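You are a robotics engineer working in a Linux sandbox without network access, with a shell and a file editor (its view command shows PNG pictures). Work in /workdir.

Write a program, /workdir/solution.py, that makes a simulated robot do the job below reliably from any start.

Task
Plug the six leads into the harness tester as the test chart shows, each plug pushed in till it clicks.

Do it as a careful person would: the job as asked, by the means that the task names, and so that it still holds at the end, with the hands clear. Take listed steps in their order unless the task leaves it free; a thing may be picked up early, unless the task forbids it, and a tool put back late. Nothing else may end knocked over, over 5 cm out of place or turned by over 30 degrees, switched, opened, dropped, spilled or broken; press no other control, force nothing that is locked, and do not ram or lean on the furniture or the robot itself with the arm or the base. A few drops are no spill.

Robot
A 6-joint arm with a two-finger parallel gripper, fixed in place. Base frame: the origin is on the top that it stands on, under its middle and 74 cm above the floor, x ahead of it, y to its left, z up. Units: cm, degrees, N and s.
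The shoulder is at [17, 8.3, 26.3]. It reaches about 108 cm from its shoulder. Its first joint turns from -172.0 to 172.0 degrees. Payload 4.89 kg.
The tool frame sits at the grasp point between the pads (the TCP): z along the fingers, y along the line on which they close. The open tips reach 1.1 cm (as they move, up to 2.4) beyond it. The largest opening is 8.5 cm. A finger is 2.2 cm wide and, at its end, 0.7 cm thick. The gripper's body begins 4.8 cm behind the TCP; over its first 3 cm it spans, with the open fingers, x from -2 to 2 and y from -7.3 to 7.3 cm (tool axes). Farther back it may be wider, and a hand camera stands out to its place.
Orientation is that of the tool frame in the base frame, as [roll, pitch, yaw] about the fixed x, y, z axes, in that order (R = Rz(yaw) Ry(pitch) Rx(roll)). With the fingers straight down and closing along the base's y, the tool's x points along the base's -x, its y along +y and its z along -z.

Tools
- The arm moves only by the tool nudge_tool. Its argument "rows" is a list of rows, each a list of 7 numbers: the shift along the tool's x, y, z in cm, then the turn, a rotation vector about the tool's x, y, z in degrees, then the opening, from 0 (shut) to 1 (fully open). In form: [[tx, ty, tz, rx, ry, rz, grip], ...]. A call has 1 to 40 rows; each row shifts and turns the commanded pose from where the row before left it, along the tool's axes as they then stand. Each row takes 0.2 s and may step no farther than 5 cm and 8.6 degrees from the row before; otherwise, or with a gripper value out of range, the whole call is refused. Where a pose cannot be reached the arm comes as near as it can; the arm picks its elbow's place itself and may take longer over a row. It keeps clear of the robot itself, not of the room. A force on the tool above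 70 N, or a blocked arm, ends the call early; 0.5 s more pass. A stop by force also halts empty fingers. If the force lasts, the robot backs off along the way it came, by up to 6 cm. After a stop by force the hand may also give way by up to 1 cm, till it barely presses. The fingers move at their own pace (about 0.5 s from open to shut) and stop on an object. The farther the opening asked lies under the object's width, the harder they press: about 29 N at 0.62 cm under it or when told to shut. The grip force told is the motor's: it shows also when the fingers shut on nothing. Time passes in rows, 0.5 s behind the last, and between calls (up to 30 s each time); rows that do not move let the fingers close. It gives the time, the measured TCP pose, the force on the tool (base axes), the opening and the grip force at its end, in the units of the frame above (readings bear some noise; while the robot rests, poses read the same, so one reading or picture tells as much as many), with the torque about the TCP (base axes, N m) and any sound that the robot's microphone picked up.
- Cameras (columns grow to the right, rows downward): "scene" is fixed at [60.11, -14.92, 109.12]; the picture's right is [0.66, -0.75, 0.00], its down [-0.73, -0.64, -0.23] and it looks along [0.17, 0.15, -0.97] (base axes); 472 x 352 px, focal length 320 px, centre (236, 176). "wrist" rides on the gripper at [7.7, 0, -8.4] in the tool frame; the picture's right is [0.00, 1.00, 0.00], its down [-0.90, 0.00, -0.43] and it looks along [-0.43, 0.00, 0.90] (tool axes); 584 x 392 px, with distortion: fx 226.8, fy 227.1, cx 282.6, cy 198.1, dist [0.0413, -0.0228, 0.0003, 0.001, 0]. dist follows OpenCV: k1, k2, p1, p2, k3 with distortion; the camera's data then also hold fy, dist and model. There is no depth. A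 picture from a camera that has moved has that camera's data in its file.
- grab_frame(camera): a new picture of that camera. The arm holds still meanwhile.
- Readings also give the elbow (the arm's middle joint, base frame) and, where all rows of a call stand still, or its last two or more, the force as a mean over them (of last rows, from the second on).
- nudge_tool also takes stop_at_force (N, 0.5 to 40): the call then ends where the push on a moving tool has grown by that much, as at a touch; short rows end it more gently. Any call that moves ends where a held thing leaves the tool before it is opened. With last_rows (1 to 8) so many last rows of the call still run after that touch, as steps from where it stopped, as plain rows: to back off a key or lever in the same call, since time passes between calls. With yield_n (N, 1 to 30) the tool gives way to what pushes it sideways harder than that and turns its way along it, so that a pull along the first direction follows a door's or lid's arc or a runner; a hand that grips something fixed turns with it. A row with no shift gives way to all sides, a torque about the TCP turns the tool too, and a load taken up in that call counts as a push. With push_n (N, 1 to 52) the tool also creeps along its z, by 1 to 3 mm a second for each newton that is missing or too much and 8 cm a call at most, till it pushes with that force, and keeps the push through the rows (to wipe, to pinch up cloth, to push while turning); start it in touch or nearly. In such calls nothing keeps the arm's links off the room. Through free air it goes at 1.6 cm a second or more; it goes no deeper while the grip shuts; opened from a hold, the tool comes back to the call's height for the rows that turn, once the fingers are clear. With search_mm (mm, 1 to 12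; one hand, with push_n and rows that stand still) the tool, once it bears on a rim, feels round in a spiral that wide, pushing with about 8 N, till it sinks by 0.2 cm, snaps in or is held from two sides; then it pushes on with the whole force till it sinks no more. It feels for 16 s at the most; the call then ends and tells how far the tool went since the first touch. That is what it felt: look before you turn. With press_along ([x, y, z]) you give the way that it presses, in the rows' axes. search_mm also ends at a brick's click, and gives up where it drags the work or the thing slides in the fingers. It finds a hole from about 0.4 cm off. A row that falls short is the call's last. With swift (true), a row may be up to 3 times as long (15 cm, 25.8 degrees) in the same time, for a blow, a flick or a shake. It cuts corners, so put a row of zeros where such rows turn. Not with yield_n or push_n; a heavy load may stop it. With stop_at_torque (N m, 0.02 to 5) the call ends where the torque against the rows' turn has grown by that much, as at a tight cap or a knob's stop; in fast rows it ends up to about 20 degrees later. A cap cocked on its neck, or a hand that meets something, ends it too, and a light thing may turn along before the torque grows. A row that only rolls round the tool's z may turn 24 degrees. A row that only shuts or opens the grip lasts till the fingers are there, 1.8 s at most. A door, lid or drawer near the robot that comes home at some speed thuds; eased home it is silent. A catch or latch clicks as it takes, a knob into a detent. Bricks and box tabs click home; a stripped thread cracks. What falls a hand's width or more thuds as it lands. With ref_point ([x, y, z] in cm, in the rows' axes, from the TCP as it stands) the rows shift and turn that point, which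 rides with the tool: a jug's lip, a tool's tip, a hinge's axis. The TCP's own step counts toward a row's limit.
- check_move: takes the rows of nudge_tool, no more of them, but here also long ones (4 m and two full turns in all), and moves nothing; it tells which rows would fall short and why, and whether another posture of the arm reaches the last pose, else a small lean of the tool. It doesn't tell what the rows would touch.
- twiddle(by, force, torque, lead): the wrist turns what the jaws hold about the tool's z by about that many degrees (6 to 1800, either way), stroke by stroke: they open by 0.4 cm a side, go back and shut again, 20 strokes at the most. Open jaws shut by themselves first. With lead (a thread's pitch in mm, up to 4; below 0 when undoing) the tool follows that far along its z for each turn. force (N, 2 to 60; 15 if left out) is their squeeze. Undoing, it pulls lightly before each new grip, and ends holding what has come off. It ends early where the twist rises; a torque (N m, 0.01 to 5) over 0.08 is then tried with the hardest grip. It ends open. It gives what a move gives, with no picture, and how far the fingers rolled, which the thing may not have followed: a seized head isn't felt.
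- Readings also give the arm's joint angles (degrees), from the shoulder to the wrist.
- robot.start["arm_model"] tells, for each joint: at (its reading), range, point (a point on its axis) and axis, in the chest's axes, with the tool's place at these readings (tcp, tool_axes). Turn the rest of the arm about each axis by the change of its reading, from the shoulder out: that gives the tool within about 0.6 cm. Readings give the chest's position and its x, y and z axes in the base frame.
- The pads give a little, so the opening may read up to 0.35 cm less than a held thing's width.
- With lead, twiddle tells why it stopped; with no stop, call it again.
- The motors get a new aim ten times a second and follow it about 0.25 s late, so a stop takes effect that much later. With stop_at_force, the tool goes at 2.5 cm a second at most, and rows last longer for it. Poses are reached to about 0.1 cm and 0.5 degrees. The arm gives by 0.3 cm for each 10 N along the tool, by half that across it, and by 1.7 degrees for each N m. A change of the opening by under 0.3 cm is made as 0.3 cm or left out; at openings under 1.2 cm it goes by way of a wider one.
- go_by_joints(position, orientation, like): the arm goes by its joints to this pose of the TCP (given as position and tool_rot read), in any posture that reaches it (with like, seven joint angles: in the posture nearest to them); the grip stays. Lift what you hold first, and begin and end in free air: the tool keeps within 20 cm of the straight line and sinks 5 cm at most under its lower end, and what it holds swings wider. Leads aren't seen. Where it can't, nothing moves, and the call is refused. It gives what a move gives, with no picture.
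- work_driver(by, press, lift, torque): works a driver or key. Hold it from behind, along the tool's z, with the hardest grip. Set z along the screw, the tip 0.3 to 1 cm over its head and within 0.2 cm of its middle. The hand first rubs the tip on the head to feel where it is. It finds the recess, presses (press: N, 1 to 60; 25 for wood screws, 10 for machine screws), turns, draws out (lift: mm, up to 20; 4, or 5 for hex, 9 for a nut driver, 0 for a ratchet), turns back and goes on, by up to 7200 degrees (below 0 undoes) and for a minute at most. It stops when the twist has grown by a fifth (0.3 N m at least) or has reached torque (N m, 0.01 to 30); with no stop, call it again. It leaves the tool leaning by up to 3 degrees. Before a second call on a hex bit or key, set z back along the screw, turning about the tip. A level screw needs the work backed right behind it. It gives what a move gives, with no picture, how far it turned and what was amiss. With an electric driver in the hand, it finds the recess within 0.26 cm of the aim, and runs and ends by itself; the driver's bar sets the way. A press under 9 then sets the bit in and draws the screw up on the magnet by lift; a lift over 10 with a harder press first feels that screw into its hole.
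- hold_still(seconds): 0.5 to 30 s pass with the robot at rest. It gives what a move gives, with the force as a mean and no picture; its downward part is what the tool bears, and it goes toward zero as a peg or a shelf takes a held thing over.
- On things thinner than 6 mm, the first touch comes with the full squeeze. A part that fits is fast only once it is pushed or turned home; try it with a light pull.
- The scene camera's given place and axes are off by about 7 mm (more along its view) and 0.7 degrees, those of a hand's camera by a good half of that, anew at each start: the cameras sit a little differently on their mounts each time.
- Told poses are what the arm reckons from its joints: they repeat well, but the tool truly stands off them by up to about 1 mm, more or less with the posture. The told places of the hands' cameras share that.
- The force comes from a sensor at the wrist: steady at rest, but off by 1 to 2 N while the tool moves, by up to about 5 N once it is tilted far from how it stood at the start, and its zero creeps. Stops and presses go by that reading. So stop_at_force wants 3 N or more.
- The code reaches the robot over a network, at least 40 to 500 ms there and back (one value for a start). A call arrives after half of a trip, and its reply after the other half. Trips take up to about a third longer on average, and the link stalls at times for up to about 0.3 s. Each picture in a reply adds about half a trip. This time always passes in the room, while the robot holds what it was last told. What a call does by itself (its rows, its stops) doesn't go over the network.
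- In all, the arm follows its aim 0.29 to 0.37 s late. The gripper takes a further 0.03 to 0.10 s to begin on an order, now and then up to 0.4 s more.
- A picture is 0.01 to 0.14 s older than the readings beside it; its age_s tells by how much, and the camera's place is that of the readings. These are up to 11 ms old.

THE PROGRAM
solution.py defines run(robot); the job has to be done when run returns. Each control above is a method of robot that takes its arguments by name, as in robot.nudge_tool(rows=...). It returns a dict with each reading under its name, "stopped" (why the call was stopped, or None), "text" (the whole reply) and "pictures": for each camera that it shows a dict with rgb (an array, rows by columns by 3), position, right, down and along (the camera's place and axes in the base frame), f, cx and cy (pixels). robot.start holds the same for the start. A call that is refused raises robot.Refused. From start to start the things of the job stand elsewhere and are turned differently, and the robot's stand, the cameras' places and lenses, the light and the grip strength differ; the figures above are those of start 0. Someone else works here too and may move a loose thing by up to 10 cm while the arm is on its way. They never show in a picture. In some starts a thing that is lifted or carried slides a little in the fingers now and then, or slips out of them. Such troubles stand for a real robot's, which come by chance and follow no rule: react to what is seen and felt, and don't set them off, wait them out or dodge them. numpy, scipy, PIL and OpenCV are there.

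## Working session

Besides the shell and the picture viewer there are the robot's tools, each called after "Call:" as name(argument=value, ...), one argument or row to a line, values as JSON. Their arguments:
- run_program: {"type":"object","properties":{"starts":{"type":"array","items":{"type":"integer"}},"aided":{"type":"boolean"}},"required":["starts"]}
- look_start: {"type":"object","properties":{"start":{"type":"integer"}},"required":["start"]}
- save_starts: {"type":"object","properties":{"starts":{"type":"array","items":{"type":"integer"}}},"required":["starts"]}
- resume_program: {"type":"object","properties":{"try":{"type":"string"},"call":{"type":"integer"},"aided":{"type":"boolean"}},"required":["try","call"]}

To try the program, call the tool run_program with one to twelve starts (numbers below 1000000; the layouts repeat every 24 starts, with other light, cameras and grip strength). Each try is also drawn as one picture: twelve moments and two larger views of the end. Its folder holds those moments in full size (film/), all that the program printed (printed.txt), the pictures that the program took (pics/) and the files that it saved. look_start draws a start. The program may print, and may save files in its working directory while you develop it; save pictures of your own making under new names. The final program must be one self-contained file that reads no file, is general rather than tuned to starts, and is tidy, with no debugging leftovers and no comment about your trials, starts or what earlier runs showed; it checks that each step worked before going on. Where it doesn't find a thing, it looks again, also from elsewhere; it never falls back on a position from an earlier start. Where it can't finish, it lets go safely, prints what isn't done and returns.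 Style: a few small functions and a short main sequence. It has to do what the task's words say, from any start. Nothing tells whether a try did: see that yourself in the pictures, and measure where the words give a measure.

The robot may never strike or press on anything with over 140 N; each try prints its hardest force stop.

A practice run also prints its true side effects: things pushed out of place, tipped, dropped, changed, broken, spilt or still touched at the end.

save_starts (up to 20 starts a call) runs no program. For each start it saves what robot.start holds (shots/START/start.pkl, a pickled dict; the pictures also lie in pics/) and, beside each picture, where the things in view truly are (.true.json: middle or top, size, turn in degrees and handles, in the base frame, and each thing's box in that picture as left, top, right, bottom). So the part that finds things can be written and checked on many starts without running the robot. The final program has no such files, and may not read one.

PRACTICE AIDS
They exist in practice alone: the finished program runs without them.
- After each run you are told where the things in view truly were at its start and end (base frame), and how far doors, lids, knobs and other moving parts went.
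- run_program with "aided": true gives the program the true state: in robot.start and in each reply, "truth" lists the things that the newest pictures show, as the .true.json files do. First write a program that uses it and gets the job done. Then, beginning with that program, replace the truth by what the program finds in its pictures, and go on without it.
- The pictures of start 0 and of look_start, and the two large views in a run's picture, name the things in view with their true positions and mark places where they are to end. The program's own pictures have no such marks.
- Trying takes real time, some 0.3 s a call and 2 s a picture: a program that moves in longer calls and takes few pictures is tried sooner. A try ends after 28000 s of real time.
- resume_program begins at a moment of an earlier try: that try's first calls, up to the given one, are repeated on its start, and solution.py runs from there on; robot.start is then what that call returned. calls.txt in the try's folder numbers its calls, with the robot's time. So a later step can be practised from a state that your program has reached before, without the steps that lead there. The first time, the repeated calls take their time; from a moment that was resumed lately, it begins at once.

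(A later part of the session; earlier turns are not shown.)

```bash
cd /workdir; cat p1_base.py p2_tester.py
```

```text
"""Plug six leads into the harness tester as its test chart shows.

Lengths are in cm, angles in degrees. Work is planned in the tester's frame: its origin is on the
bench under the middle of the socket face, x runs from A1 to B6, y into the tester and z up.
"""
import contextlib
import functools
import itertools
import re
from dataclasses import dataclass, replace

import cv2
import numpy as np
from scipy.ndimage import gaussian_filter1d, map_coordinates
from scipy.optimize import least_squares
from scipy.spatial.transform import Rotation

CHART = {"red": ("A1", "B2"), "blue": ("A2", "B1"), "yellow": ("A3", "B4"),
         "white": ("A4", "B5"), "orange": ("A5", "B6"), "black": ("A6", "B3")}
COLOUR_OF = {name: colour for colour, names in CHART.items() for name in names}

# The tester: its case, the two blue panels on its face and the sockets.
CASE_HALF, CASE_DEPTH, CASE_TOP = 28.0, 9.0, 10.3
PANEL_X, PANEL_Z = (1.3, 26.7), (2.46, 9.26)
SOCKET_FIRST, SOCKET_PITCH, SOCKET_Z = 3.5, 4.2, 4.65
BENCH_FRONT, BENCH_HALF = -32.0, 50.0

# A plug, from its middle: y points to the nose.
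BODY = np.array(list(itertools.product((-0.96, 0.96), (-1.2, 1.4), (-0.8, 0.8))))
NOSE = np.array(list(itertools.product((-0.7, 0.7), (1.4, 2.25), (-0.5, 0.5))))
BOOT = np.array([(x * r, y, z * r) for y, r in ((-1.2, 0.4), (-2.6, 0.25)) for x in (-1, 1) for z in (-1, 1)])
NOSE_TIP = np.array([0.0, 2.25, 0.0])
PLUG_WIDTH, LYING_Z, SEATED_Y, CABLE_Z, CABLE_LENGTH = 1.9, 0.8, -1.42, 0.25, 39.0
CELL = 0.15

# The arm and its hand.
UPPER_ARM, FOREARM, SIDE_STEP, WRIST_STEP, HAND_LENGTH = 42.5, 39.2, 13.4, 10.0, 24.2
BASE_ROOM = 16.5
FULL_OPEN, TIP, PAD_HALF = 8.5, 2.4, 1.1
CAMERA = np.array([7.7, 0.0, -8.4])
UP = np.array([0.0, 0.0, 1.0])

# Getting about: a height clear of all leads, a pose that every other is reached from, and places to look from.
SAFE_Z, APPROACH, CARRY_Z = 8.5, 6.5, 8.0
HUB = (np.array([0.0, -20.0, 14.0]), np.array([0.0, 0.0, 25.0]))
SURVEY = [(0, -19, 28), (-23, -19, 28), (23, -19, 28), (12, -27, 28), (-12, -27, 28), (-36, -10, 28), (36, -10, 28),
          (-12, -8, 22), (12, -8, 22)]

# The tilts of the hand and the (front, lift) of its fingertips with which a plug may be held.
TILTS = (22, 32, 10, 40, 47)
HOLDS = ((0.85, 0.2), (0.85, 0.5), (0.3, 0.2), (0.3, 0.5))

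# The (tilt, front, opening) with which a plug may be taken by its front or by its nose alone.
FRONT_HOLDS = ((0, 2.0, 2.7), (22, 2.0, 2.7), (40, 2.0, 2.7), (0, 2.8, 2.6), (22, 2.8, 2.6), (0, 3.7, 2.1), (12, 3.7, 2.1))

# Offsets (x, z, roll) at which a plug is aimed till it enters, and how far a seated plug may seem to stand out.
AIMS = [(0, 0, 0), (0, 0.27, 0), (0, -0.25, 0), (0, 0, -4), (0, 0, 4), (-0.16, 0, 0), (0.16, 0, 0),
        (0, 0.55, 0), (0, -0.5, 0), (0, 0, -8), (0, 0, 8)]
FLUSH = 0.22
ROUNDS = 3


class Trouble(Exception):
    """A step did not work."""


# ---------------------------------------------------------------- geometry

def turn(axes, angles):
    return Rotation.from_euler(axes, angles, degrees=True).as_matrix()


def corners(box):
    return np.array(list(itertools.product(*box)))


def wrap(angle):
    return (angle + 180.0) % 360.0 - 180.0


FINGERS_DOWN = np.array([[0.0, 1.0, 0.0], [1.0, 0.0, 0.0], [0.0, 0.0, -1.0]])


def hand_axes(angles):
    """Tool axes for (heading, roll, tilt); at zero the fingers hang down, camera toward the tester."""
    return turn("ZYX", angles) @ FINGERS_DOWN


def hand_angles(axes, near):
    """The angles for some tool axes, the heading counted within half a turn of a given one."""
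    heading, roll, tilt = Rotation.from_matrix(axes @ FINGERS_DOWN.T).as_euler("ZYX", degrees=True)
    return np.array([near + wrap(heading - near), roll, tilt])


def socket_place(name):
    number = int(name[1])
    side, steps = (-1, 6 - number) if name[0] == "A" else (1, number - 1)
    return np.array([side * (SOCKET_FIRST + SOCKET_PITCH * steps), 0.0, SOCKET_Z])


@dataclass
class View:
    """A picture with its camera's place and axes (right, down, along) in some frame."""
    picture: dict
    place: np.ndarray
    axes: np.ndarray

    @classmethod
    def of(cls, picture, tester=(0, 0, 0), mount=(0,) * 6):
        """The view in the frame of a tester at (x, y, yaw), with the camera mount's error taken out."""
        axes = np.column_stack([picture["right"], picture["down"], picture["along"]])
        place = picture["position"] + axes @ mount[:3] - [tester[0], tester[1], 0]
        back = turn("z", -tester[2])
        return cls(picture, back @ place, back @ axes @ Rotation.from_rotvec(mount[3:], degrees=True).as_matrix())

    def pixels(self, points):
        pic = self.picture
        local = (points - self.place) @ self.axes
        x, y = np.moveaxis(local[..., :2] / np.maximum(local[..., 2:], 1e-3), -1, 0).clip(-3, 3)
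        k1, k2, p1, p2, _ = pic.get("dist", np.zeros(5))
        r2 = np.minimum(x * x + y * y, 2.8)
        gain = 1 + k1 * r2 + k2 * r2 * r2
        return np.stack([pic["f"] * (x * gain + 2 * p1 * x * y + p2 * (r2 + 2 * x * x)) + pic["cx"],
                         pic.get("fy", pic["f"]) * (y * gain + p1 * (r2 + 2 * y * y) + 2 * p2 * x * y) + pic["cy"]], -1)

    def sees(self, points, border=6):
        pixels = self.pixels(points)
        size = np.array(self.picture["rgb"].shape[1::-1])
        return ((pixels > border) & (pixels < size - border)).all(-1)

    def flatten(self, image, xs, ys, z):
        """The image as it falls on the level plane at height z."""
        x, y = np.meshgrid(xs, ys)
        pixels = self.pixels(np.stack([x, y, np.full_like(x, z)], -1)).astype(np.float32)
        return cv2.remap(image, pixels[..., 0], pixels[..., 1], cv2.INTER_LINEAR)


# ---------------------------------------------------------------- the arm

class Arm:
    """Moves and pictures in the tester's frame."""

    def __init__(self, robot):
        self.robot = robot
        self.reply = robot.start
        self.tester = np.zeros(3)
        self.mount = np.zeros(6)
        self.mount_sides = []
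        self.white = np.full(3, 180.0)
        self.hand = None
        self.opening = FULL_OPEN
        self.sounds = []
        self.shoulder = np.add(robot.start["chest position"], robot.start["arm_model"]["point"][0])

    def pose(self):
        back, joints = turn("z", -self.tester[2]), self.reply["joint angles"]
        place = back @ (np.array(self.reply["position"]) - [*self.tester[:2], 0])
        return place, hand_angles(back @ turn("xyz", self.reply["tool_rot"]), joints[0] + 90 - joints[-1] - self.tester[2])

    def from_shoulder(self, points):
        """Points of the tester's frame as offsets from the shoulder, in the base's axes."""
        return points @ turn("z", self.tester[2]).T + [*self.tester[:2], 0] - self.shoulder

    def in_reach(self, place, angles, margin=0.25):
        """Whether the arm takes this pose in its working posture, neither stretched nor folded too far."""
        axes = turn("z", self.tester[2]) @ hand_axes(angles)
        wrist = self.from_shoulder(place) - HAND_LENGTH * axes[:, 2]
        radius = np.hypot(*wrist[:2])
        if radius < 2 * SIDE_STEP:
            return False
        swing = np.arctan2(wrist[1], wrist[0]) - np.arcsin(SIDE_STEP / radius)
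        side = np.array([-np.sin(swing), np.cos(swing), 0.0])
        link = np.cross(axes[:, 2], side)
        link /= np.linalg.norm(link)
        span = np.linalg.norm(wrist - SIDE_STEP * side - WRIST_STEP * link)
        last_joint = np.degrees(np.arctan2(link @ axes[:, 1], -link @ axes[:, 0]))
        unwound = np.degrees(swing) + 90 - self.tester[2] - angles[0]
        return 17.5 < span < UPPER_ARM + FOREARM - margin and abs(unwound + wrap(last_joint - unwound)) < 171

    def rows(self, path, step=4.0, swing=7.0):
        """Rows that lead from the present pose through the (place, angles) poses of a path."""
        place, angles = self.pose()
        rows = []
        for goal, goal_angles in path:
            shift, change = np.subtract(goal, place), np.subtract(goal_angles, angles)
            count = int(np.ceil(max(np.linalg.norm(shift) / step, np.abs(change).sum() / swing, 1e-6)))
            for _ in range(count):
                axes = hand_axes(angles)
                place, angles = place + shift / count, angles + change / count
                spin = Rotation.from_matrix(axes.T @ hand_axes(angles)).as_rotvec(degrees=True)
                rows.append([*(axes.T @ shift / count).tolist(), *spin.tolist(), self.opening / FULL_OPEN])
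        return rows

    def call(self, control, **arguments):
        """Use one of the robot's controls, and note the clicks of plugs going in and coming out."""
        try:
            reply = getattr(self.robot, control)(**arguments)
        except self.robot.Refused as refusal:
            raise Trouble(f"a call was refused: {refusal}") from refusal
        self.sounds += re.findall("snap|pop", " ".join(re.findall("heard:.*", reply["text"])))
        return reply

    def can_follow(self, path):
        return "would fall short" not in self.call("check_move", rows=self.rows(path, 8.0, 16.0)[:40])["text"]

    def move(self, *path, step=4.0, force=None):
        """Follow a path. With a force limit, say whether it got to the end; else it has to get there."""
        rows = self.rows(path, step)
        limit = {"stop_at_force": force} if force else {}
        for first in range(0, len(rows), 40):
            self.reply = self.call("nudge_tool", rows=rows[first:first + 40], **limit)
            if self.reply["stopped"]:
                break
        place, angles = self.pose()
        arrived = np.linalg.norm(place - path[-1][0]) < 0.8 and abs(wrap(angles - path[-1][1])).max() < 3
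        if not force and not arrived:
            raise Trouble("the arm did not get to a pose")
        return arrived and not self.reply["stopped"]

    def shift(self, offset, **options):
        place, angles = self.pose()
        return self.move((place + offset, angles), **options)

    def grip(self, opening):
        self.opening = opening
        self.reply = self.call("nudge_tool", rows=[[0, 0, 0, 0, 0, 0, opening / FULL_OPEN]])
        return self.reply["grip_width"]

    def picture(self, camera="wrist"):
        return self.call("grab_frame", camera=camera)["pictures"][camera]

    def look(self):
        return View.of(self.picture(), self.tester, self.mount)

    def centre_camera(self, aside):
        """What is midway between the fingers seems so far to the right: the camera is off by that, and so is the tester."""
        self.mount_sides.append(self.mount[0] - aside)
        change = np.median(self.mount_sides) - self.mount[0]
        self.mount[0] += change
        self.tester[:2] += change * turn("z", self.tester[2])[:2, 0]

# ---------------------------------------------------------------- finding the tester

def spot_tester(view, xs, ys, yaws):
    """The best (score, pose) for a pale case top over blue panels, with green bench before them."""
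    rgb = view.picture["rgb"].astype(np.float32) + 8
    red, green, blue = np.moveaxis(rgb, -1, 0)
    pale = np.float32((rgb.min(2) > 0.72 * rgb.max(2)) & (green > 90))
    bench = np.float32((green > 1.35 * red) & (green > 1.05 * blue))
    panel = np.float32((blue > 1.25 * red) & (blue > 0.97 * green))
    top = view.flatten(pale - bench - panel, xs, ys, CASE_TOP)
    floor = view.flatten(bench - pale, xs, ys, 0.0)
    face = view.flatten(panel, xs, ys, 4.0) + view.flatten(panel, xs, ys, 6.0)
    parts = ((top, 1.0, (0, CASE_HALF), (0, CASE_DEPTH)), (top, -0.3, (CASE_HALF + 1, CASE_HALF + 4), (0, CASE_DEPTH)),
             (floor, 0.5, (0, CASE_HALF), (-8, -1)), (face, 0.7, PANEL_X, (-0.6, 0.6)))
    grid = np.stack(np.meshgrid(*[np.arange(-34.0, 35.0)] * 2), -1)
    best = (-np.inf, None)
    for yaw in yaws:
        x, y = np.moveaxis(grid @ turn("z", yaw)[:2, :2], -1, 0)
        score = 0
        for image, weight, (x0, x1), (y0, y1) in parts:
            kernel = np.float32((abs(x) >= x0) & (abs(x) <= x1) & (y >= y0) & (y <= y1))
            score = score + weight * cv2.filter2D(image, -1, kernel / kernel.sum(), borderType=cv2.BORDER_CONSTANT)
        row, column = np.unravel_index(score.argmax(), score.shape)
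        if score[row, column] > best[0]:
            best = (score[row, column], np.array([xs[column], ys[row], yaw]))
    return best


def search_tester(picture, near=None):
    """The tester's rough pose in the base frame, or None."""
    view = View.of(picture)
    if near is None:
        span = np.arange(-130.0, 130.0)
        near = spot_tester(view, span, span, np.arange(-60.0, 300.0, 6.0))[1]
    span = np.arange(-45.0, 46.0)
    score, pose = spot_tester(view, near[0] + span, near[1] + span, near[2] + np.arange(-8.0, 8.5))
    return np.array([*pose[:2], wrap(pose[2])]) if score > 1.7 else None


def panel_outline():
    """Points on the outlines of the blue panels, and their outward normals."""
    marks = []
    for side in (-1, 1):
        for x in np.linspace(PANEL_X[0] + 0.8, PANEL_X[1] - 0.8, 24):
            marks += [(side * x, 0, PANEL_Z[0], 0, 0, -1), (side * x, 0, PANEL_Z[1], 0, 0, 1)]
        for z in np.linspace(PANEL_Z[0] + 0.7, PANEL_Z[1] - 0.7, 10):
            marks += [(side * PANEL_X[0], 0, z, -side, 0, 0), (side * PANEL_X[1], 0, z, side, 0, 0)]
    return np.hsplit(np.array(marks, float), 2)


def panel_edges(view, reach):
    """Where the outline truly lies in a view: its points, their pixels and the edges' normals."""
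    points, outward = panel_outline()
    pixels = view.pixels(points)
    normals = (view.pixels(points + 0.05 * np.cross(outward, [0, 1, 0])) - pixels)[:, ::-1] * [1, -1]
    normals /= np.linalg.norm(normals, axis=1, keepdims=True) + 1e-9
    scale = (normals * (view.pixels(points + 0.05 * outward) - pixels)).sum(1) / 0.05
    normals *= np.sign(scale)[:, None]
    steps = np.arange(-reach, reach + 0.01, 0.1)
    line = pixels[:, None] + steps[:, None] * normals[:, None]
    red = cv2.GaussianBlur(view.picture["rgb"][..., 0].astype(np.float32), (0, 0), 0.7 if reach < 5 else 1.5)
    rise = np.gradient(map_coordinates(red, [line[..., 1], line[..., 0]], order=3, mode="nearest"), 0.1, axis=1)
    good = (rise.max(1) > 8) & (abs(scale) > 2.5) & view.sees(points, 8)
    return points[good], (pixels + steps[rise.argmax(1), None] * normals)[good], normals[good]


def fit_tester(arm, pictures):
    """Fit the tester's pose and the camera mount's error to the panel outlines; gives the share that fits."""
    guess = np.r_[arm.tester, arm.mount]
    for reach in (12, 8, 4, 2):
        edges = [panel_edges(View.of(p, guess[:3], guess[3:]), reach) for p in pictures]

        def misses(x):
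            off = [((View.of(p, x[:3], x[3:]).pixels(points) - pixels) * normals).sum(1)
                   for p, (points, pixels, normals) in zip(pictures, edges)]
            return np.concatenate(off + [0.3 * x[3:]] * 25)

        fit = least_squares(misses, guess, loss="cauchy", f_scale=reach / 4)
        guess = fit.x
    arm.tester, arm.mount = guess[:3], guess[3:]
    off = fit.fun[:-6 * 25]
    return (abs(off) < 1).sum() / max(len(off), 60 * len(pictures))


def rough_tester(arm):
    """Look for the tester with the scene camera and the hand's camera, turning the hand between looks."""
    pictures = list(arm.robot.start["pictures"].values())
    for heading in (45, 0, -45, 135, 180, None):
        for picture in pictures:
            pose = search_tester(picture)
            if pose is not None:
                return pose
        if heading is not None:
            place = arm.pose()[0]
            arm.move(([*place[:2], 45.0], (heading, 0, 20)))
            pictures = [arm.picture("scene"), arm.picture()]
    raise Trouble("the tester was not found")


def calibrate(arm):
    """Measure the tester and the camera's mount from several views of the socket face."""
    arm.tester = rough_tester(arm)
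    place, angles = arm.pose()
    arm.move(([np.clip(place[0], -15, 10), min(place[1], -18), place[2]], angles), ([0, -24, 22], (0, 0, 50)))
    pictures = [arm.picture()]
    pose = search_tester(pictures[0], arm.tester)
    if pose is not None:
        arm.tester = pose
    if fit_tester(arm, pictures) < 0.5:
        raise Trouble("the tester's face was not recognised")
    top = np.array([[x, 2.0, CASE_TOP] for x in range(-24, 25)])
    columns, rows = View.of(pictures[0], arm.tester, arm.mount).pixels(top).round().astype(int).T
    arm.white = np.median(pictures[0]["rgb"][rows, columns], axis=0)
    for pose in (([-12, -13, 9], (-30, 0, 55)), ([-16, -12, 8], (0, 0, 25)), ([-2, -12, 8], (35, 0, 35)),
                 ([2, -13, 8], (0, 0, 65)), ([8, -12, 8], (-35, 0, 35)), ([18, -12, 8], (0, 0, 25))):
        if arm.in_reach(*pose) and arm.can_follow([pose]):
            arm.move(pose)
            pictures.append(arm.picture())
            share = fit_tester(arm, pictures)
    if len(pictures) < 4 or share < 0.7:
        raise Trouble("the tester could not be measured")
    arm.hand = own_hand(pictures, arm.white)
    arm.move(HUB)
```

```bash
cd /workdir; cat p3_see.py p4_bench.py
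```

```text
# ---------------------------------------------------------------- finding plugs

@dataclass
class Plug:
    """A plug's middle and its (heading, roll, pitch); at zero it lies flat, nose toward the tester."""
    colour: str
    place: np.ndarray
    angles: np.ndarray
    match: float = 0.0

    @property
    def axes(self):
        return turn("ZYX", self.angles)

    def points(self, local):
        return self.place + np.asarray(local) @ self.axes.T


def colour_masks(rgb, white):
    """Which pixels show the bench, a plug's pale nose, and each lead's colour."""
    rgb = cv2.GaussianBlur(np.float32(rgb * 200.0 / white), (0, 0), 0.6)
    hue, strength, value = np.moveaxis(cv2.cvtColor(rgb, cv2.COLOR_RGB2HSV), -1, 0)
    green = rgb[..., 1] - rgb[..., 0]
    teal = (hue > 120) & (hue < 192)
    green /= max(np.median(np.append(green[teal & (green > 25)], 55.0)), 35.0)
    vivid = (strength > 0.42) & (value > 28)
    return {"bench": teal & (green > 0.4) & (strength > 0.27),
            "nose": (strength < 0.27) & (value > 100),
            "white": (strength < 0.25) & (value > 68),
            "black": (green <= 0.4) & (value < 100) & (strength * value < 30) & (green > -0.25),
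            "red": vivid & ((hue > 330) | (hue < 15)), "orange": vivid & (hue >= 15) & (hue < 37),
            "yellow": vivid & (hue >= 37) & (hue < 85), "blue": vivid & (hue > 198) & (hue < 250) & (strength * value > 30)}


def own_hand(pictures, white):
    """The pixels that the open hand covers: low in the picture, and never the bench."""
    free = np.any([colour_masks(p["rgb"], white)["bench"] for p in pictures], axis=0)
    free[:len(free) // 2] = True
    hand = cv2.morphologyEx(np.uint8(~free), cv2.MORPH_OPEN, np.ones((5, 5)))
    return cv2.dilate(hand, np.ones((9, 9))) > 0


def cover(pixels, grid, bloom=0.0):
    """How far each point of a grid lies inside the hull of some pixels, from 0 to 1."""
    hull = pixels[cv2.convexHull(np.float32(pixels), returnPoints=False)[:, 0]]
    normals = (np.roll(hull, -1, 0) - hull)[:, ::-1] * [1, -1]
    normals /= np.linalg.norm(normals, axis=1, keepdims=True) + 1e-9
    outside = (normals @ grid.T - (hull * normals).sum(1)[:, None]).max(0)
    return np.clip(0.5 + (bloom - outside) / 2, 0, 1)


class Sight:
    """A view sorted by colour. What the hand, the tester and seated plugs cover is left out."""

    def __init__(self, view, white, hidden, seated=()):
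        self.view = view
        pic = view.picture
        self.grid = np.stack(np.meshgrid(*map(np.arange, pic["rgb"].shape[1::-1])), -1).astype(float)
        lens = np.array([[pic["f"], 0, pic["cx"]], [0, pic["fy"], pic["cy"]], [0, 0, 1]])
        flat = cv2.undistortPoints(self.grid.reshape(-1, 1, 2), lens, np.array(pic["dist"])).reshape(self.grid.shape)
        rays = np.dstack([flat, np.ones(flat.shape[:2])]) @ view.axes.T
        front = view.place[1] - view.place[2] * rays[..., 1] / np.minimum(rays[..., 2], -1e-3)
        shown = ~hidden & (front > BENCH_FRONT) & (front < 20) & ((flat ** 2).sum(-1) < 2.2)
        boxes = [((-CASE_HALF - 0.4, -0.15, -1), (CASE_HALF + 0.4, 25, CASE_TOP + 0.3))]
        boxes += [(socket_place(name) - [1.2, 2.9, 1.1], socket_place(name) + [1.2, 0, 1.1]) for name in seated]
        for box in boxes:
            ends = [(np.array(corner) - view.place) / (rays + 1e-9) for corner in box]
            shown &= np.minimum(*ends).max(-1).clip(0) >= np.maximum(*ends).min(-1)
        masks = colour_masks(pic["rgb"], white)
        masks.update(shown=shown, clutter=~masks["bench"])
        self.masks = {name: cv2.GaussianBlur(np.float32(mask & shown), (0, 0), 0.7) for name, mask in masks.items()}

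    def shows(self, name, points):
        """How much of a mask lies in line with each point."""
        pixels = self.view.pixels(points)
        return map_coordinates(self.masks[name], [pixels[..., 1], pixels[..., 0]], order=1)


class Patch:
    """The pixels of a sight around a plug, to compare poses of that plug with."""

    def __init__(self, sight, plug):
        self.view = view = sight.view
        middle = view.pixels(plug.place)
        half = 3.2 * view.picture["f"] / max((plug.place - view.place) @ view.axes[:, 2], 4.0)
        (left, top), (right, bottom) = np.maximum([middle - half, middle + half], 0).astype(int)
        step = 1 + int(half > 45)
        window = np.s_[top:bottom:step, left:right:step]
        self.grid = sight.grid[window].reshape(-1, 2)
        self.body, self.nose, bench, shown = (sight.masks[name][window].ravel()
                                              for name in (plug.colour, "nose", "bench", "shown"))
        self.weight = np.maximum(np.minimum(self.body + self.nose + bench, 1), 0.25) * (shown > 0.9)
        self.pale = plug.colour == "white"

    def draw(self, plug, bloom):
        """How much the plug's body and its nose would cover each pixel."""
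        body, boot, nose = (cover(self.view.pixels(plug.points(part)), self.grid, bloom) for part in (BODY, BOOT, NOSE))
        body = np.maximum(body, boot)
        if self.pale:
            return np.maximum(body, nose), self.nose
        if (self.view.place - plug.place) @ plug.axes[:, 1] > NOSE[0, 1]:
            return body * (1 - nose), nose
        return body, nose * (1 - body)

    def misses(self, plug, bloom):
        body, nose = self.draw(plug, bloom)
        return np.r_[self.weight * (body - self.body), 0.7 * self.weight * (nose - self.nose)]

    def match(self, plug, bloom):
        """About 0.9 where a plug lies just so, and under 0.5 where none does."""
        body, nose = self.draw(plug, bloom)
        near = cover(self.view.pixels(plug.points(corners(((-1.3, 1.3), (-2.2, 2.7), (-0.8, 0.8))))), self.grid)
        wrong = near * (abs(body - self.body) + 1.5 * np.maximum(nose - self.nose, 0))
        return (self.weight * (body - wrong)).sum() / max(body.sum(), 30.0)


def fit_plug(sights, plug, free=("across", "along", "heading")):
    """Fit the named coordinates of a plug, and the pictures' bloom, to its outline in the sights."""
    patches = [Patch(sight, plug) for sight in sights]
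    names = ("across", "along", "up", "heading", "roll", "pitch")
    spread = np.diag([1, 1, 1, 30, 30, 30.0])[[names.index(name) for name in free]]

    def moved(change):
        shift, swing = np.split(change[1:] @ spread, 2)
        return Plug(plug.colour, plug.points(shift), wrap(plug.angles + swing)), np.tanh(3 * change[0]) * ("up" in free)

    def misses(change):
        return np.concatenate([patch.misses(*moved(change)) for patch in patches] + [3 * change])

    fitted, bloom = moved(least_squares(misses, np.zeros(len(free) + 1), xtol=3e-3, ftol=2e-4, max_nfev=20).x)
    fitted.match = np.mean([patch.match(fitted, bloom) for patch in patches])
    return fitted


@functools.lru_cache
def plug_stencils(heading):
    """Weights for a lead's colour and for pale pixels that add up to 1 over a plug lying with this heading."""
    grid = np.stack(np.meshgrid(*[np.arange(-24, 25) * CELL] * 2), -1) @ turn("z", heading)[:2, :2]
    x, y = abs(grid[..., 0]), grid[..., 1]
    body, nose = (x < 0.95) & (y > -1.2) & (y < 1.4), (x < 0.7) & (y > 1.5) & (y < 2.25)
    boot = (x < 0.3) & (y > -3.2) & (y < -1.2)
    bare = ((x > 0.6) & (x < 1.2) & (y > -2.8) & (y < -1.7)) | ((x < 0.7) & (y > 2.7) & (y < 3.3))
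    own = 0.55 * body / body.sum() + 0.2 * boot / boot.sum() - 0.3 * bare / bare.sum()
    return np.float32(own), np.float32(0.25 * nose / nose.sum())


def guess_plugs(sight, colour, near, span):
    """Rough poses of up to four plugs within some span of a place."""
    xs, ys = np.array(near)[:2, None] + np.arange(-span - 3.6, span + 3.6, CELL)
    own = sight.view.flatten(sight.masks[colour], xs, ys, 1.2)
    rows, columns = np.nonzero(cv2.GaussianBlur(own, (0, 0), 0.6 / CELL)[24:-24, 24:-24] > 0.5)
    if not len(rows):
        return []
    xs, ys = xs[columns.min():columns.max() + 49], ys[rows.min():rows.max() + 49]
    flats = [sight.view.flatten(sight.masks[name], xs, ys, 1.2) for name in (colour, "nose")]
    headings = np.arange(-180, 180, 15)
    scores = np.array([sum(cv2.matchTemplate(flat, stencil, cv2.TM_CCORR)
                           for flat, stencil in zip(flats, plug_stencils(heading))) for heading in headings])
    heading, y, x = np.meshgrid(headings, ys[24:-24], xs[24:-24], indexing="ij")
    guesses = []
    while len(guesses) < 4 and scores.max() > 0.5:
        at = np.unravel_index(scores.argmax(), scores.shape)
        guesses.append(Plug(colour, np.array([x[at], y[at], LYING_Z]), np.array([heading[at], 0.0, 0.0]), scores[at]))
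        apart = np.hypot(x[0] - x[at], y[0] - y[at])
        scores[(apart < 1.4) & (abs(wrap(headings - heading[at])) < 100)[:, None, None]] = 0
        if guesses[-1].match > 0.85 and colour != "white":
            scores[:, apart < 1.4] = 0
    return guesses


def find_plugs(sight, colour):
    """The plugs of one colour that a sight shows on the bench."""
    guesses = guess_plugs(sight, colour, sight.view.place, 30.0)
    return distinct([fit_plug([sight], guess) for guess in guesses if abs(guess.place[0]) < BENCH_HALF])


def measure_plug(sights, plug):
    """A plug from close sights: lying flat, or raised and leaning where that fits clearly better."""
    guesses = [(guess, sight.view.place) for sight in sights for guess in guess_plugs(sight, plug.colour, plug.place, 2.2)]
    flats = distinct([fit_plug(sights, guess) for guess in [plug] + [guess for guess, _ in guesses]])
    flats = sorted(flats, key=lambda flat: np.linalg.norm(flat.place - plug.place) - 3 * flat.match)[:1]
    if not flats or flats[0].match < 0.6:
        patches = [Patch(sight, plug) for sight in sights]
        lifted = [Plug(plug.colour, guess.place + rise * (eye - guess.place) / (eye[2] - LYING_Z), guess.angles)
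                  for guess, eye in guesses for rise in np.arange(0, 4.1, 0.5)]
        start = max(lifted + flats, key=lambda guess: sum(patch.match(guess, 0) for patch in patches), default=plug)
    else:
        start = flats[0]
    leaning = fit_plug(sights, start, ("across", "along", "up", "heading", "roll", "pitch"))
    leaning.angles[1] *= abs(leaning.angles[1]) > 15
    leaning.place[2] = max(leaning.place[2] - 0.1, LYING_Z)
    is_raised = leaning.place[2] > LYING_Z + 0.3 or leaning.angles[1] != 0 or not -4.5 < leaning.angles[2] < 9
    return leaning if not flats or is_raised and leaning.match > flats[0].match + 0.02 else flats[0]


def distinct(plugs):
    """The best of some finds that are not the same plug, the clearest first."""
    kept = []
    for plug in sorted(plugs, key=lambda plug: -plug.match):
        if plug.match > 0.4 and all(np.linalg.norm(plug.place - other.place) > 1.6 for other in kept):
            kept.append(plug)
    return kept


def socket_gap(sights, socket):
    """How far the rear edge of the plug in a socket lies behind that of a seated one, or None where it is empty."""
    gaps = np.arange(-0.85, 0.86, 0.03)
    top = [[(x, SEATED_Y + BODY[0, 1] - gap, 0.8) for x in np.linspace(-1.3, 1.3, 27)] for gap in gaps]
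    seen = np.min([sight.shows(COLOUR_OF[socket], socket_place(socket) + top) for sight in sights], axis=0).mean(1)
    body = seen[:15].mean()
    return gaps[15:][np.argmax(np.r_[seen[15:-1], 0] < 0.7 * body)] if body > 0.4 else None


def trace_cable(sights, plug, length):
    """Points a centimetre apart on the cable behind a plug, each with its heading and how well it shows."""
    point = np.array([*plug.points([0, -2.2, 0])[:2], CABLE_Z])
    heading, bend, trail = plug.angles[0] + 180, 0.0, []
    for _ in range(length):
        bends = np.arange(-40.0, 41.0, 4.0)
        ways = np.radians(heading + bends[:, None] * np.linspace(1, 1.4, 8))
        ahead = point + np.cumsum(0.25 * np.stack([-np.sin(ways), np.cos(ways), 0 * ways], -1), axis=1)
        seen = sum(s.shows(plug.colour, ahead) + 0.3 * s.shows("clutter", ahead) for s in sights)
        seen /= 1.3 * np.maximum(sum(s.shows("shown", ahead) for s in sights), 1)
        best = np.argmax(gaussian_filter1d(seen.mean(1), 1.5) - 0.002 * abs(bends - 0.6 * bend))
        point, bend = ahead[best, 3], bends[best]
        heading += bend
        trail.append((point, heading, seen[best, 2:5].mean()))
        if len(trail) > 4 and max(step[2] for step in trail[-5:]) < 0.35:
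            break
    while trail and trail[-1][2] < 0.6:
        trail.pop()
    return trail


def clutter(sights, points, but=None):
    """The share of the points at which something may be, other than the lead of one colour."""
    bare = np.max([s.shows("bench", points) + (s.shows(but, points) if but else 0) for s in sights], axis=0)
    return np.mean(np.max([s.shows("clutter", points) for s in sights], axis=0) * np.clip(1 - bare, 0, 1))


def lying_on(sights, plug):
    """The colours of the leads that cross over a plug or the near half of its cable."""
    line = np.array([plug.points([0, y, 0.8]) for y in (1.0, -1.0)] + [step[0] for step in trace_cable(sights, plug, 20)])
    points = np.concatenate([np.linspace(*pair, 8) for pair in zip(line, line[1:])])
    nearest = np.argmax([s.shows("shown", points) / np.linalg.norm(points - s.view.place, axis=1) for s in sights], axis=0)
    shows = {colour: np.choose(nearest, [s.shows(colour, points) for s in sights]) for colour in CHART}
    return {colour for colour in CHART if ((shows[colour] > 0.7) & (shows[plug.colour] < 0.2)).sum() > 1}


def other_leads(sights, points, plug):
    """The share of the points at which all sights show the same lead, other than a plug's own; its nose does not count."""
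    nose = np.max([cover(s.view.pixels(plug.points(NOSE)), s.view.pixels(points), 2.0) for s in sights], axis=0)
    shows = [np.min([s.shows(other, points) for s in sights], axis=0) * (1 - nose * (other == "white"))
             for other in CHART if other != plug.colour]
    return np.max(shows, axis=0).mean()


def is_straddled(sight, plug):
    """Whether another lead runs along over a plug's rear. Shadows there come out black, so black has to run all along."""
    top = plug.points(lattice(((-0.8, 0.8), (-1.0, 0.6), (0.8, 0.8)), (17, 5, 1))).reshape(17, 5, 3)
    shares = {other: (sight.shows(other, top) * (1 - sight.shows(plug.colour, top))).mean(0) for other in CHART}
    return any(shares[other][:5 if other == "black" else 2].min() > 0.1 for other in CHART if other != plug.colour)


@functools.lru_cache
def cable_stencil(heading):
    """Weights for a lead's colour that add up to 1 over a piece of cable with this heading."""
    x, y = np.moveaxis(abs(np.stack(np.meshgrid(*[np.arange(-10, 11) * CELL] * 2), -1) @ turn("z", heading)[:2, :2]), -1, 0)
    line, flanks = (x < 0.16) & (y < 1.2), (x > 0.55) & (x < 0.85) & (y < 1.2)
    return np.float32(line / line.sum() - flanks / flanks.sum())


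def cable_pieces(sights, colour):
    """Points about a centimetre apart at which the sights agree on a lead's cable, each with the cable's heading."""
    xs, ys = np.arange(-BENCH_HALF, BENCH_HALF, CELL), np.arange(BENCH_FRONT, 3, CELL)
    finds = []
    for z in np.arange(CABLE_Z, SOCKET_Z, 0.7):
        own, shown = (sum(s.view.flatten(s.masks[name], xs, ys, z) for s in sights) for name in (colour, "shown"))
        for heading in range(0, 180, 12):
            scores = cv2.filter2D(own / np.maximum(shown, 2), -1, cable_stencil(heading)) - 0.03 * z
            finds += [(scores[row, column], xs[column], ys[row], z, heading) for row, column in np.argwhere(scores > 0.55)]
    finds, pieces = np.array(sorted(finds)).reshape(-1, 5), []
    while len(finds):
        pieces.append((finds[-1, 1:4], finds[-1, 4]))
        finds = finds[np.linalg.norm(finds[:, 1:3] - finds[-1, 1:3], axis=1) > 0.9]
    return pieces
# ---------------------------------------------------------------- getting about and looking

def lattice(box, counts):
    return np.array(list(itertools.product(*(np.linspace(*side, count) for side, count in zip(box, counts)))))


def both_sides(points):
    return np.vstack([points, points * [1, -1, 1]])


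def raised(pose, height):
    return pose[0] + height * UP, pose[1]


def slack(colour, place):
    """How much cable is to spare when a lead runs from one of its sockets by way of some place to the other."""
    return CABLE_LENGTH - sum(np.linalg.norm(place - socket_place(name) + [0, 4, 0]) for name in CHART[colour])


@functools.lru_cache
def hand_points(opening):
    """Points that fill the fingers, their links, the gripper's body and the camera, in the tool frame."""
    gap = opening / 2
    tip = TIP - 1.3 * (opening / FULL_OPEN) ** 2.5
    boxes = (((-1.1, 1.1), (gap, gap + 0.75), (0.5, tip)), ((-1.1, 1.1), (gap, gap + 1.3), (-2.7, 0.5)),
             ((-1.9, 1.9), (0, min(gap + 3.2, 7.3)), (-4.8, -2.7)), ((-2, 2), (0, min(gap + 4.8, 7.3)), (-7.8, -4.8)),
             ((-4, 4), (0, 6), (-22, -7.8)), ((4, 10.2), (0, 2.5), (-12, -6.5)))
    return both_sides(np.vstack([lattice(box, (3, 4, 4)) for box in boxes]))


class Bench:
    """The work place: what is plugged in, where the hand may go, and what the camera finds."""

    def __init__(self, arm):
        self.arm = arm
        self.seated = set()
        self.last_seen = {}
        self.mirages = []
        self.landings = []
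        self.chance = np.random.default_rng(0)
        self.hub = {name: arm.reply[reading] for name, reading in
                    (("position", "position"), ("orientation", "tool_rot"), ("like", "joint angles"))}

    def open_sockets(self, colour):
        return [name for name in CHART[colour] if name not in self.seated]

    def loops_around(self, place):
        """The finished leads that hang around a place or close by it."""
        return [colour for colour in CHART if not self.open_sockets(colour) and slack(colour, place) > -2.5]

    def strains(self, start, end):
        """Whether a move would draw taut a finished lead that hangs around its start."""
        return any(slack(colour, end) < min(slack(colour, start) - 0.3, 1.0) for colour in self.loops_around(start))

    def is_free(self, place, angles, opening, ignore_seated=False):
        """Whether the hand reaches this pose, clear of the robot, the bench, the tester, its chart and seated plugs."""
        points = place + hand_points(opening) @ hand_axes(angles).T
        if not self.arm.in_reach(place, angles) or np.hypot(*self.arm.from_shoulder(points).T[:2]).min() < BASE_ROOM:
            return False
        boxes = [((-CASE_HALF - 0.6, -0.4, 0), (CASE_HALF + 0.6, 25, CASE_TOP + 0.6)), ((-18, 8, 0), (18, 25, 60))]
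        boxes += [(socket_place(name) - [half, length, half], socket_place(name) + [half, 0, half])
                  for name in self.seated for half, length in ((1.15, 2.8), (0.55, 5.0)) if not ignore_seated]
        return points[:, 2].min() > 0 and not any(((points > low) & (points < high)).all(1).any() for low, high in boxes)

    def is_open_way(self, path, opening, ignore_seated=False):
        """Whether the hand is free all along a path of poses."""
        for start, end in zip(path, path[1:]):
            start, end = np.concatenate(start), np.concatenate(end)
            count = int(max(np.linalg.norm((end - start)[:3]) / 2, abs(end - start)[3:].max() / 8)) + 2
            if not all(self.is_free(*np.split(pose, 2), opening, ignore_seated) for pose in np.linspace(start, end, count)[1:]):
                return False
        return True

    def can_take(self, grasp, ignore_seated=False):
        way = grasp.way_in()
        return self.is_free(*way[0], grasp.opening) and self.is_open_way(way, grasp.opening, ignore_seated)

    def times_tried(self, grasp):
        """How often the fingertips have come down in vain about where and how they would for this grasp."""
        tips, across = grasp.landing()
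        return sum(np.linalg.norm(tips - old[0]) < 1.2 and abs(across @ old[1]) > 0.985 for old in self.landings)

    def travel(self, goal, opening):
        """Bring the empty hand to a pose above everything on the bench."""
        arm, start = self.arm, self.arm.pose()
        arm.opening = opening
        for between in ([], [HUB], [raised(start, 8), HUB], [raised(start, 8), HUB, raised(goal, 8)]):
            if self.is_open_way([start, *between, goal], opening):
                return arm.move(*between, goal)
        raise Trouble("there is no way to a pose")

    def go_home(self):
        """Bring the hand back to the hub; from an awkward posture, by the joints."""
        try:
            self.travel(HUB, FULL_OPEN)
        except Trouble:
            self.arm.shift(8 * UP, force=15)
            self.arm.reply = self.arm.call("go_by_joints", **self.hub)

    def look_from(self, camera, at_sockets=False):
        """A sight straight down from this camera place, or from the nearest one that the arm reaches."""
        inward = np.array([-camera[0], -18 - camera[1], 0]) / max(np.hypot(camera[0], 18 + camera[1]), 1)
        for step in range(0, 30, 2):
            for angles in ((0, 0, 25), (0, -15, 25), (0, 15, 25), (0, 0, 40)):
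                pose = camera + step * inward - hand_axes(angles) @ CAMERA, angles
                if self.is_free(*pose, FULL_OPEN):
                    self.travel(pose, FULL_OPEN)
                    return Sight(self.arm.look(), self.arm.white, self.arm.hand, () if at_sockets else self.seated)
        raise Trouble("there is no place to look from")

    def loose_plugs(self, colour, finds):
        """The likeliest of some finds, as many as the lead has loose plugs, and noted for the next search."""
        def belief(plug):
            return plug.match - 0.15 * sum(np.linalg.norm(plug.place - place) < 2 for place in self.mirages)

        plugs = sorted(distinct(finds), key=belief, reverse=True)[:len(self.open_sockets(colour))]
        if plugs:
            self.last_seen[colour] = np.mean([plug.place for plug in plugs], axis=0)
        return plugs, len(plugs) == len(self.open_sockets(colour)) and belief(plugs[-1]) > 0.68

    def find(self, colour):
        """The loose plugs of one colour; looks from place to place till it is sure of all of them or has been to all."""
        near, finds = self.last_seen.get(colour, HUB[0]), []
        first = (near[0], min(near[1] - 3, -8), 27)
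        for camera in [first] + sorted(SURVEY, key=lambda camera: abs(camera[0] - first[0])):
            finds += find_plugs(self.look_from(np.array(camera, float)), colour)
            plugs, sure = self.loose_plugs(colour, finds)
            if sure:
                break
        return plugs

    def survey(self, colours):
        """The loose plugs that a sweep along the bench shows, by colour, and its sights."""
        side = 1 if self.arm.pose()[0][0] < 0 else -1
        sights = [self.look_from(np.array(camera, float)) for camera in sorted(SURVEY[:3])[::side]]
        return {colour: self.loose_plugs(colour, sum((find_plugs(sight, colour) for sight in sights), []))[0]
                for colour in colours}, sights

    def inspect(self, rough):
        """Measure a plug from both of its sides; gives the plug and the two sights."""
        across = turn("z", rough.angles[0])[:, 0]
        above = np.array([rough.place[0], min(rough.place[1] - 2, -4.5 - 6.5 * abs(across[1])), 20.0])
        sights = [self.look_from(above + side * 6.5 * across) for side in (1, -1)]
        plug = measure_plug(sights, rough)
        if plug.match < 0.6:
            self.mirages.append(rough.place)
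        if plug.match < 0.35:
            raise Trouble(f"the {plug.colour} plug is no longer there")
        return plug, sights

    def look_behind(self, plug):
        """Two wide sights of the bench behind a plug and toward the front."""
        behind = plug.points([0, -8, 0])
        middle = np.array([0.85 * behind[0], (behind[1] - 20) / 2, 26.0])
        return [self.look_from(middle + [side, 0, 0]) for side in (-5, 5)]

    def look_at_sockets(self, names):
        """By socket, how far the plug that sticks in it stands out from its seat; empty ones are left out."""
        sights, gaps = {}, {}
        for name in sorted(names, key=lambda name: socket_place(name)[0]):
            stations = sorted(sorted((-28, -18, -9, 0, 9, 18, 28), key=lambda x: abs(x - socket_place(name)[0]))[:2])
            for x in stations:
                sights[x] = sights.get(x) or self.look_from(np.array([x, -2.5, 19.0]), at_sockets=True)
            gap = socket_gap([sights[x] for x in stations], name)
            log("socket", name, gap and round(gap, 2), truth_near(self, Plug(COLOUR_OF[name], socket_place(name) + [0, SEATED_Y, 0], np.zeros(3))))
            if gap is not None:
                gaps[name] = gap
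        return gaps
```

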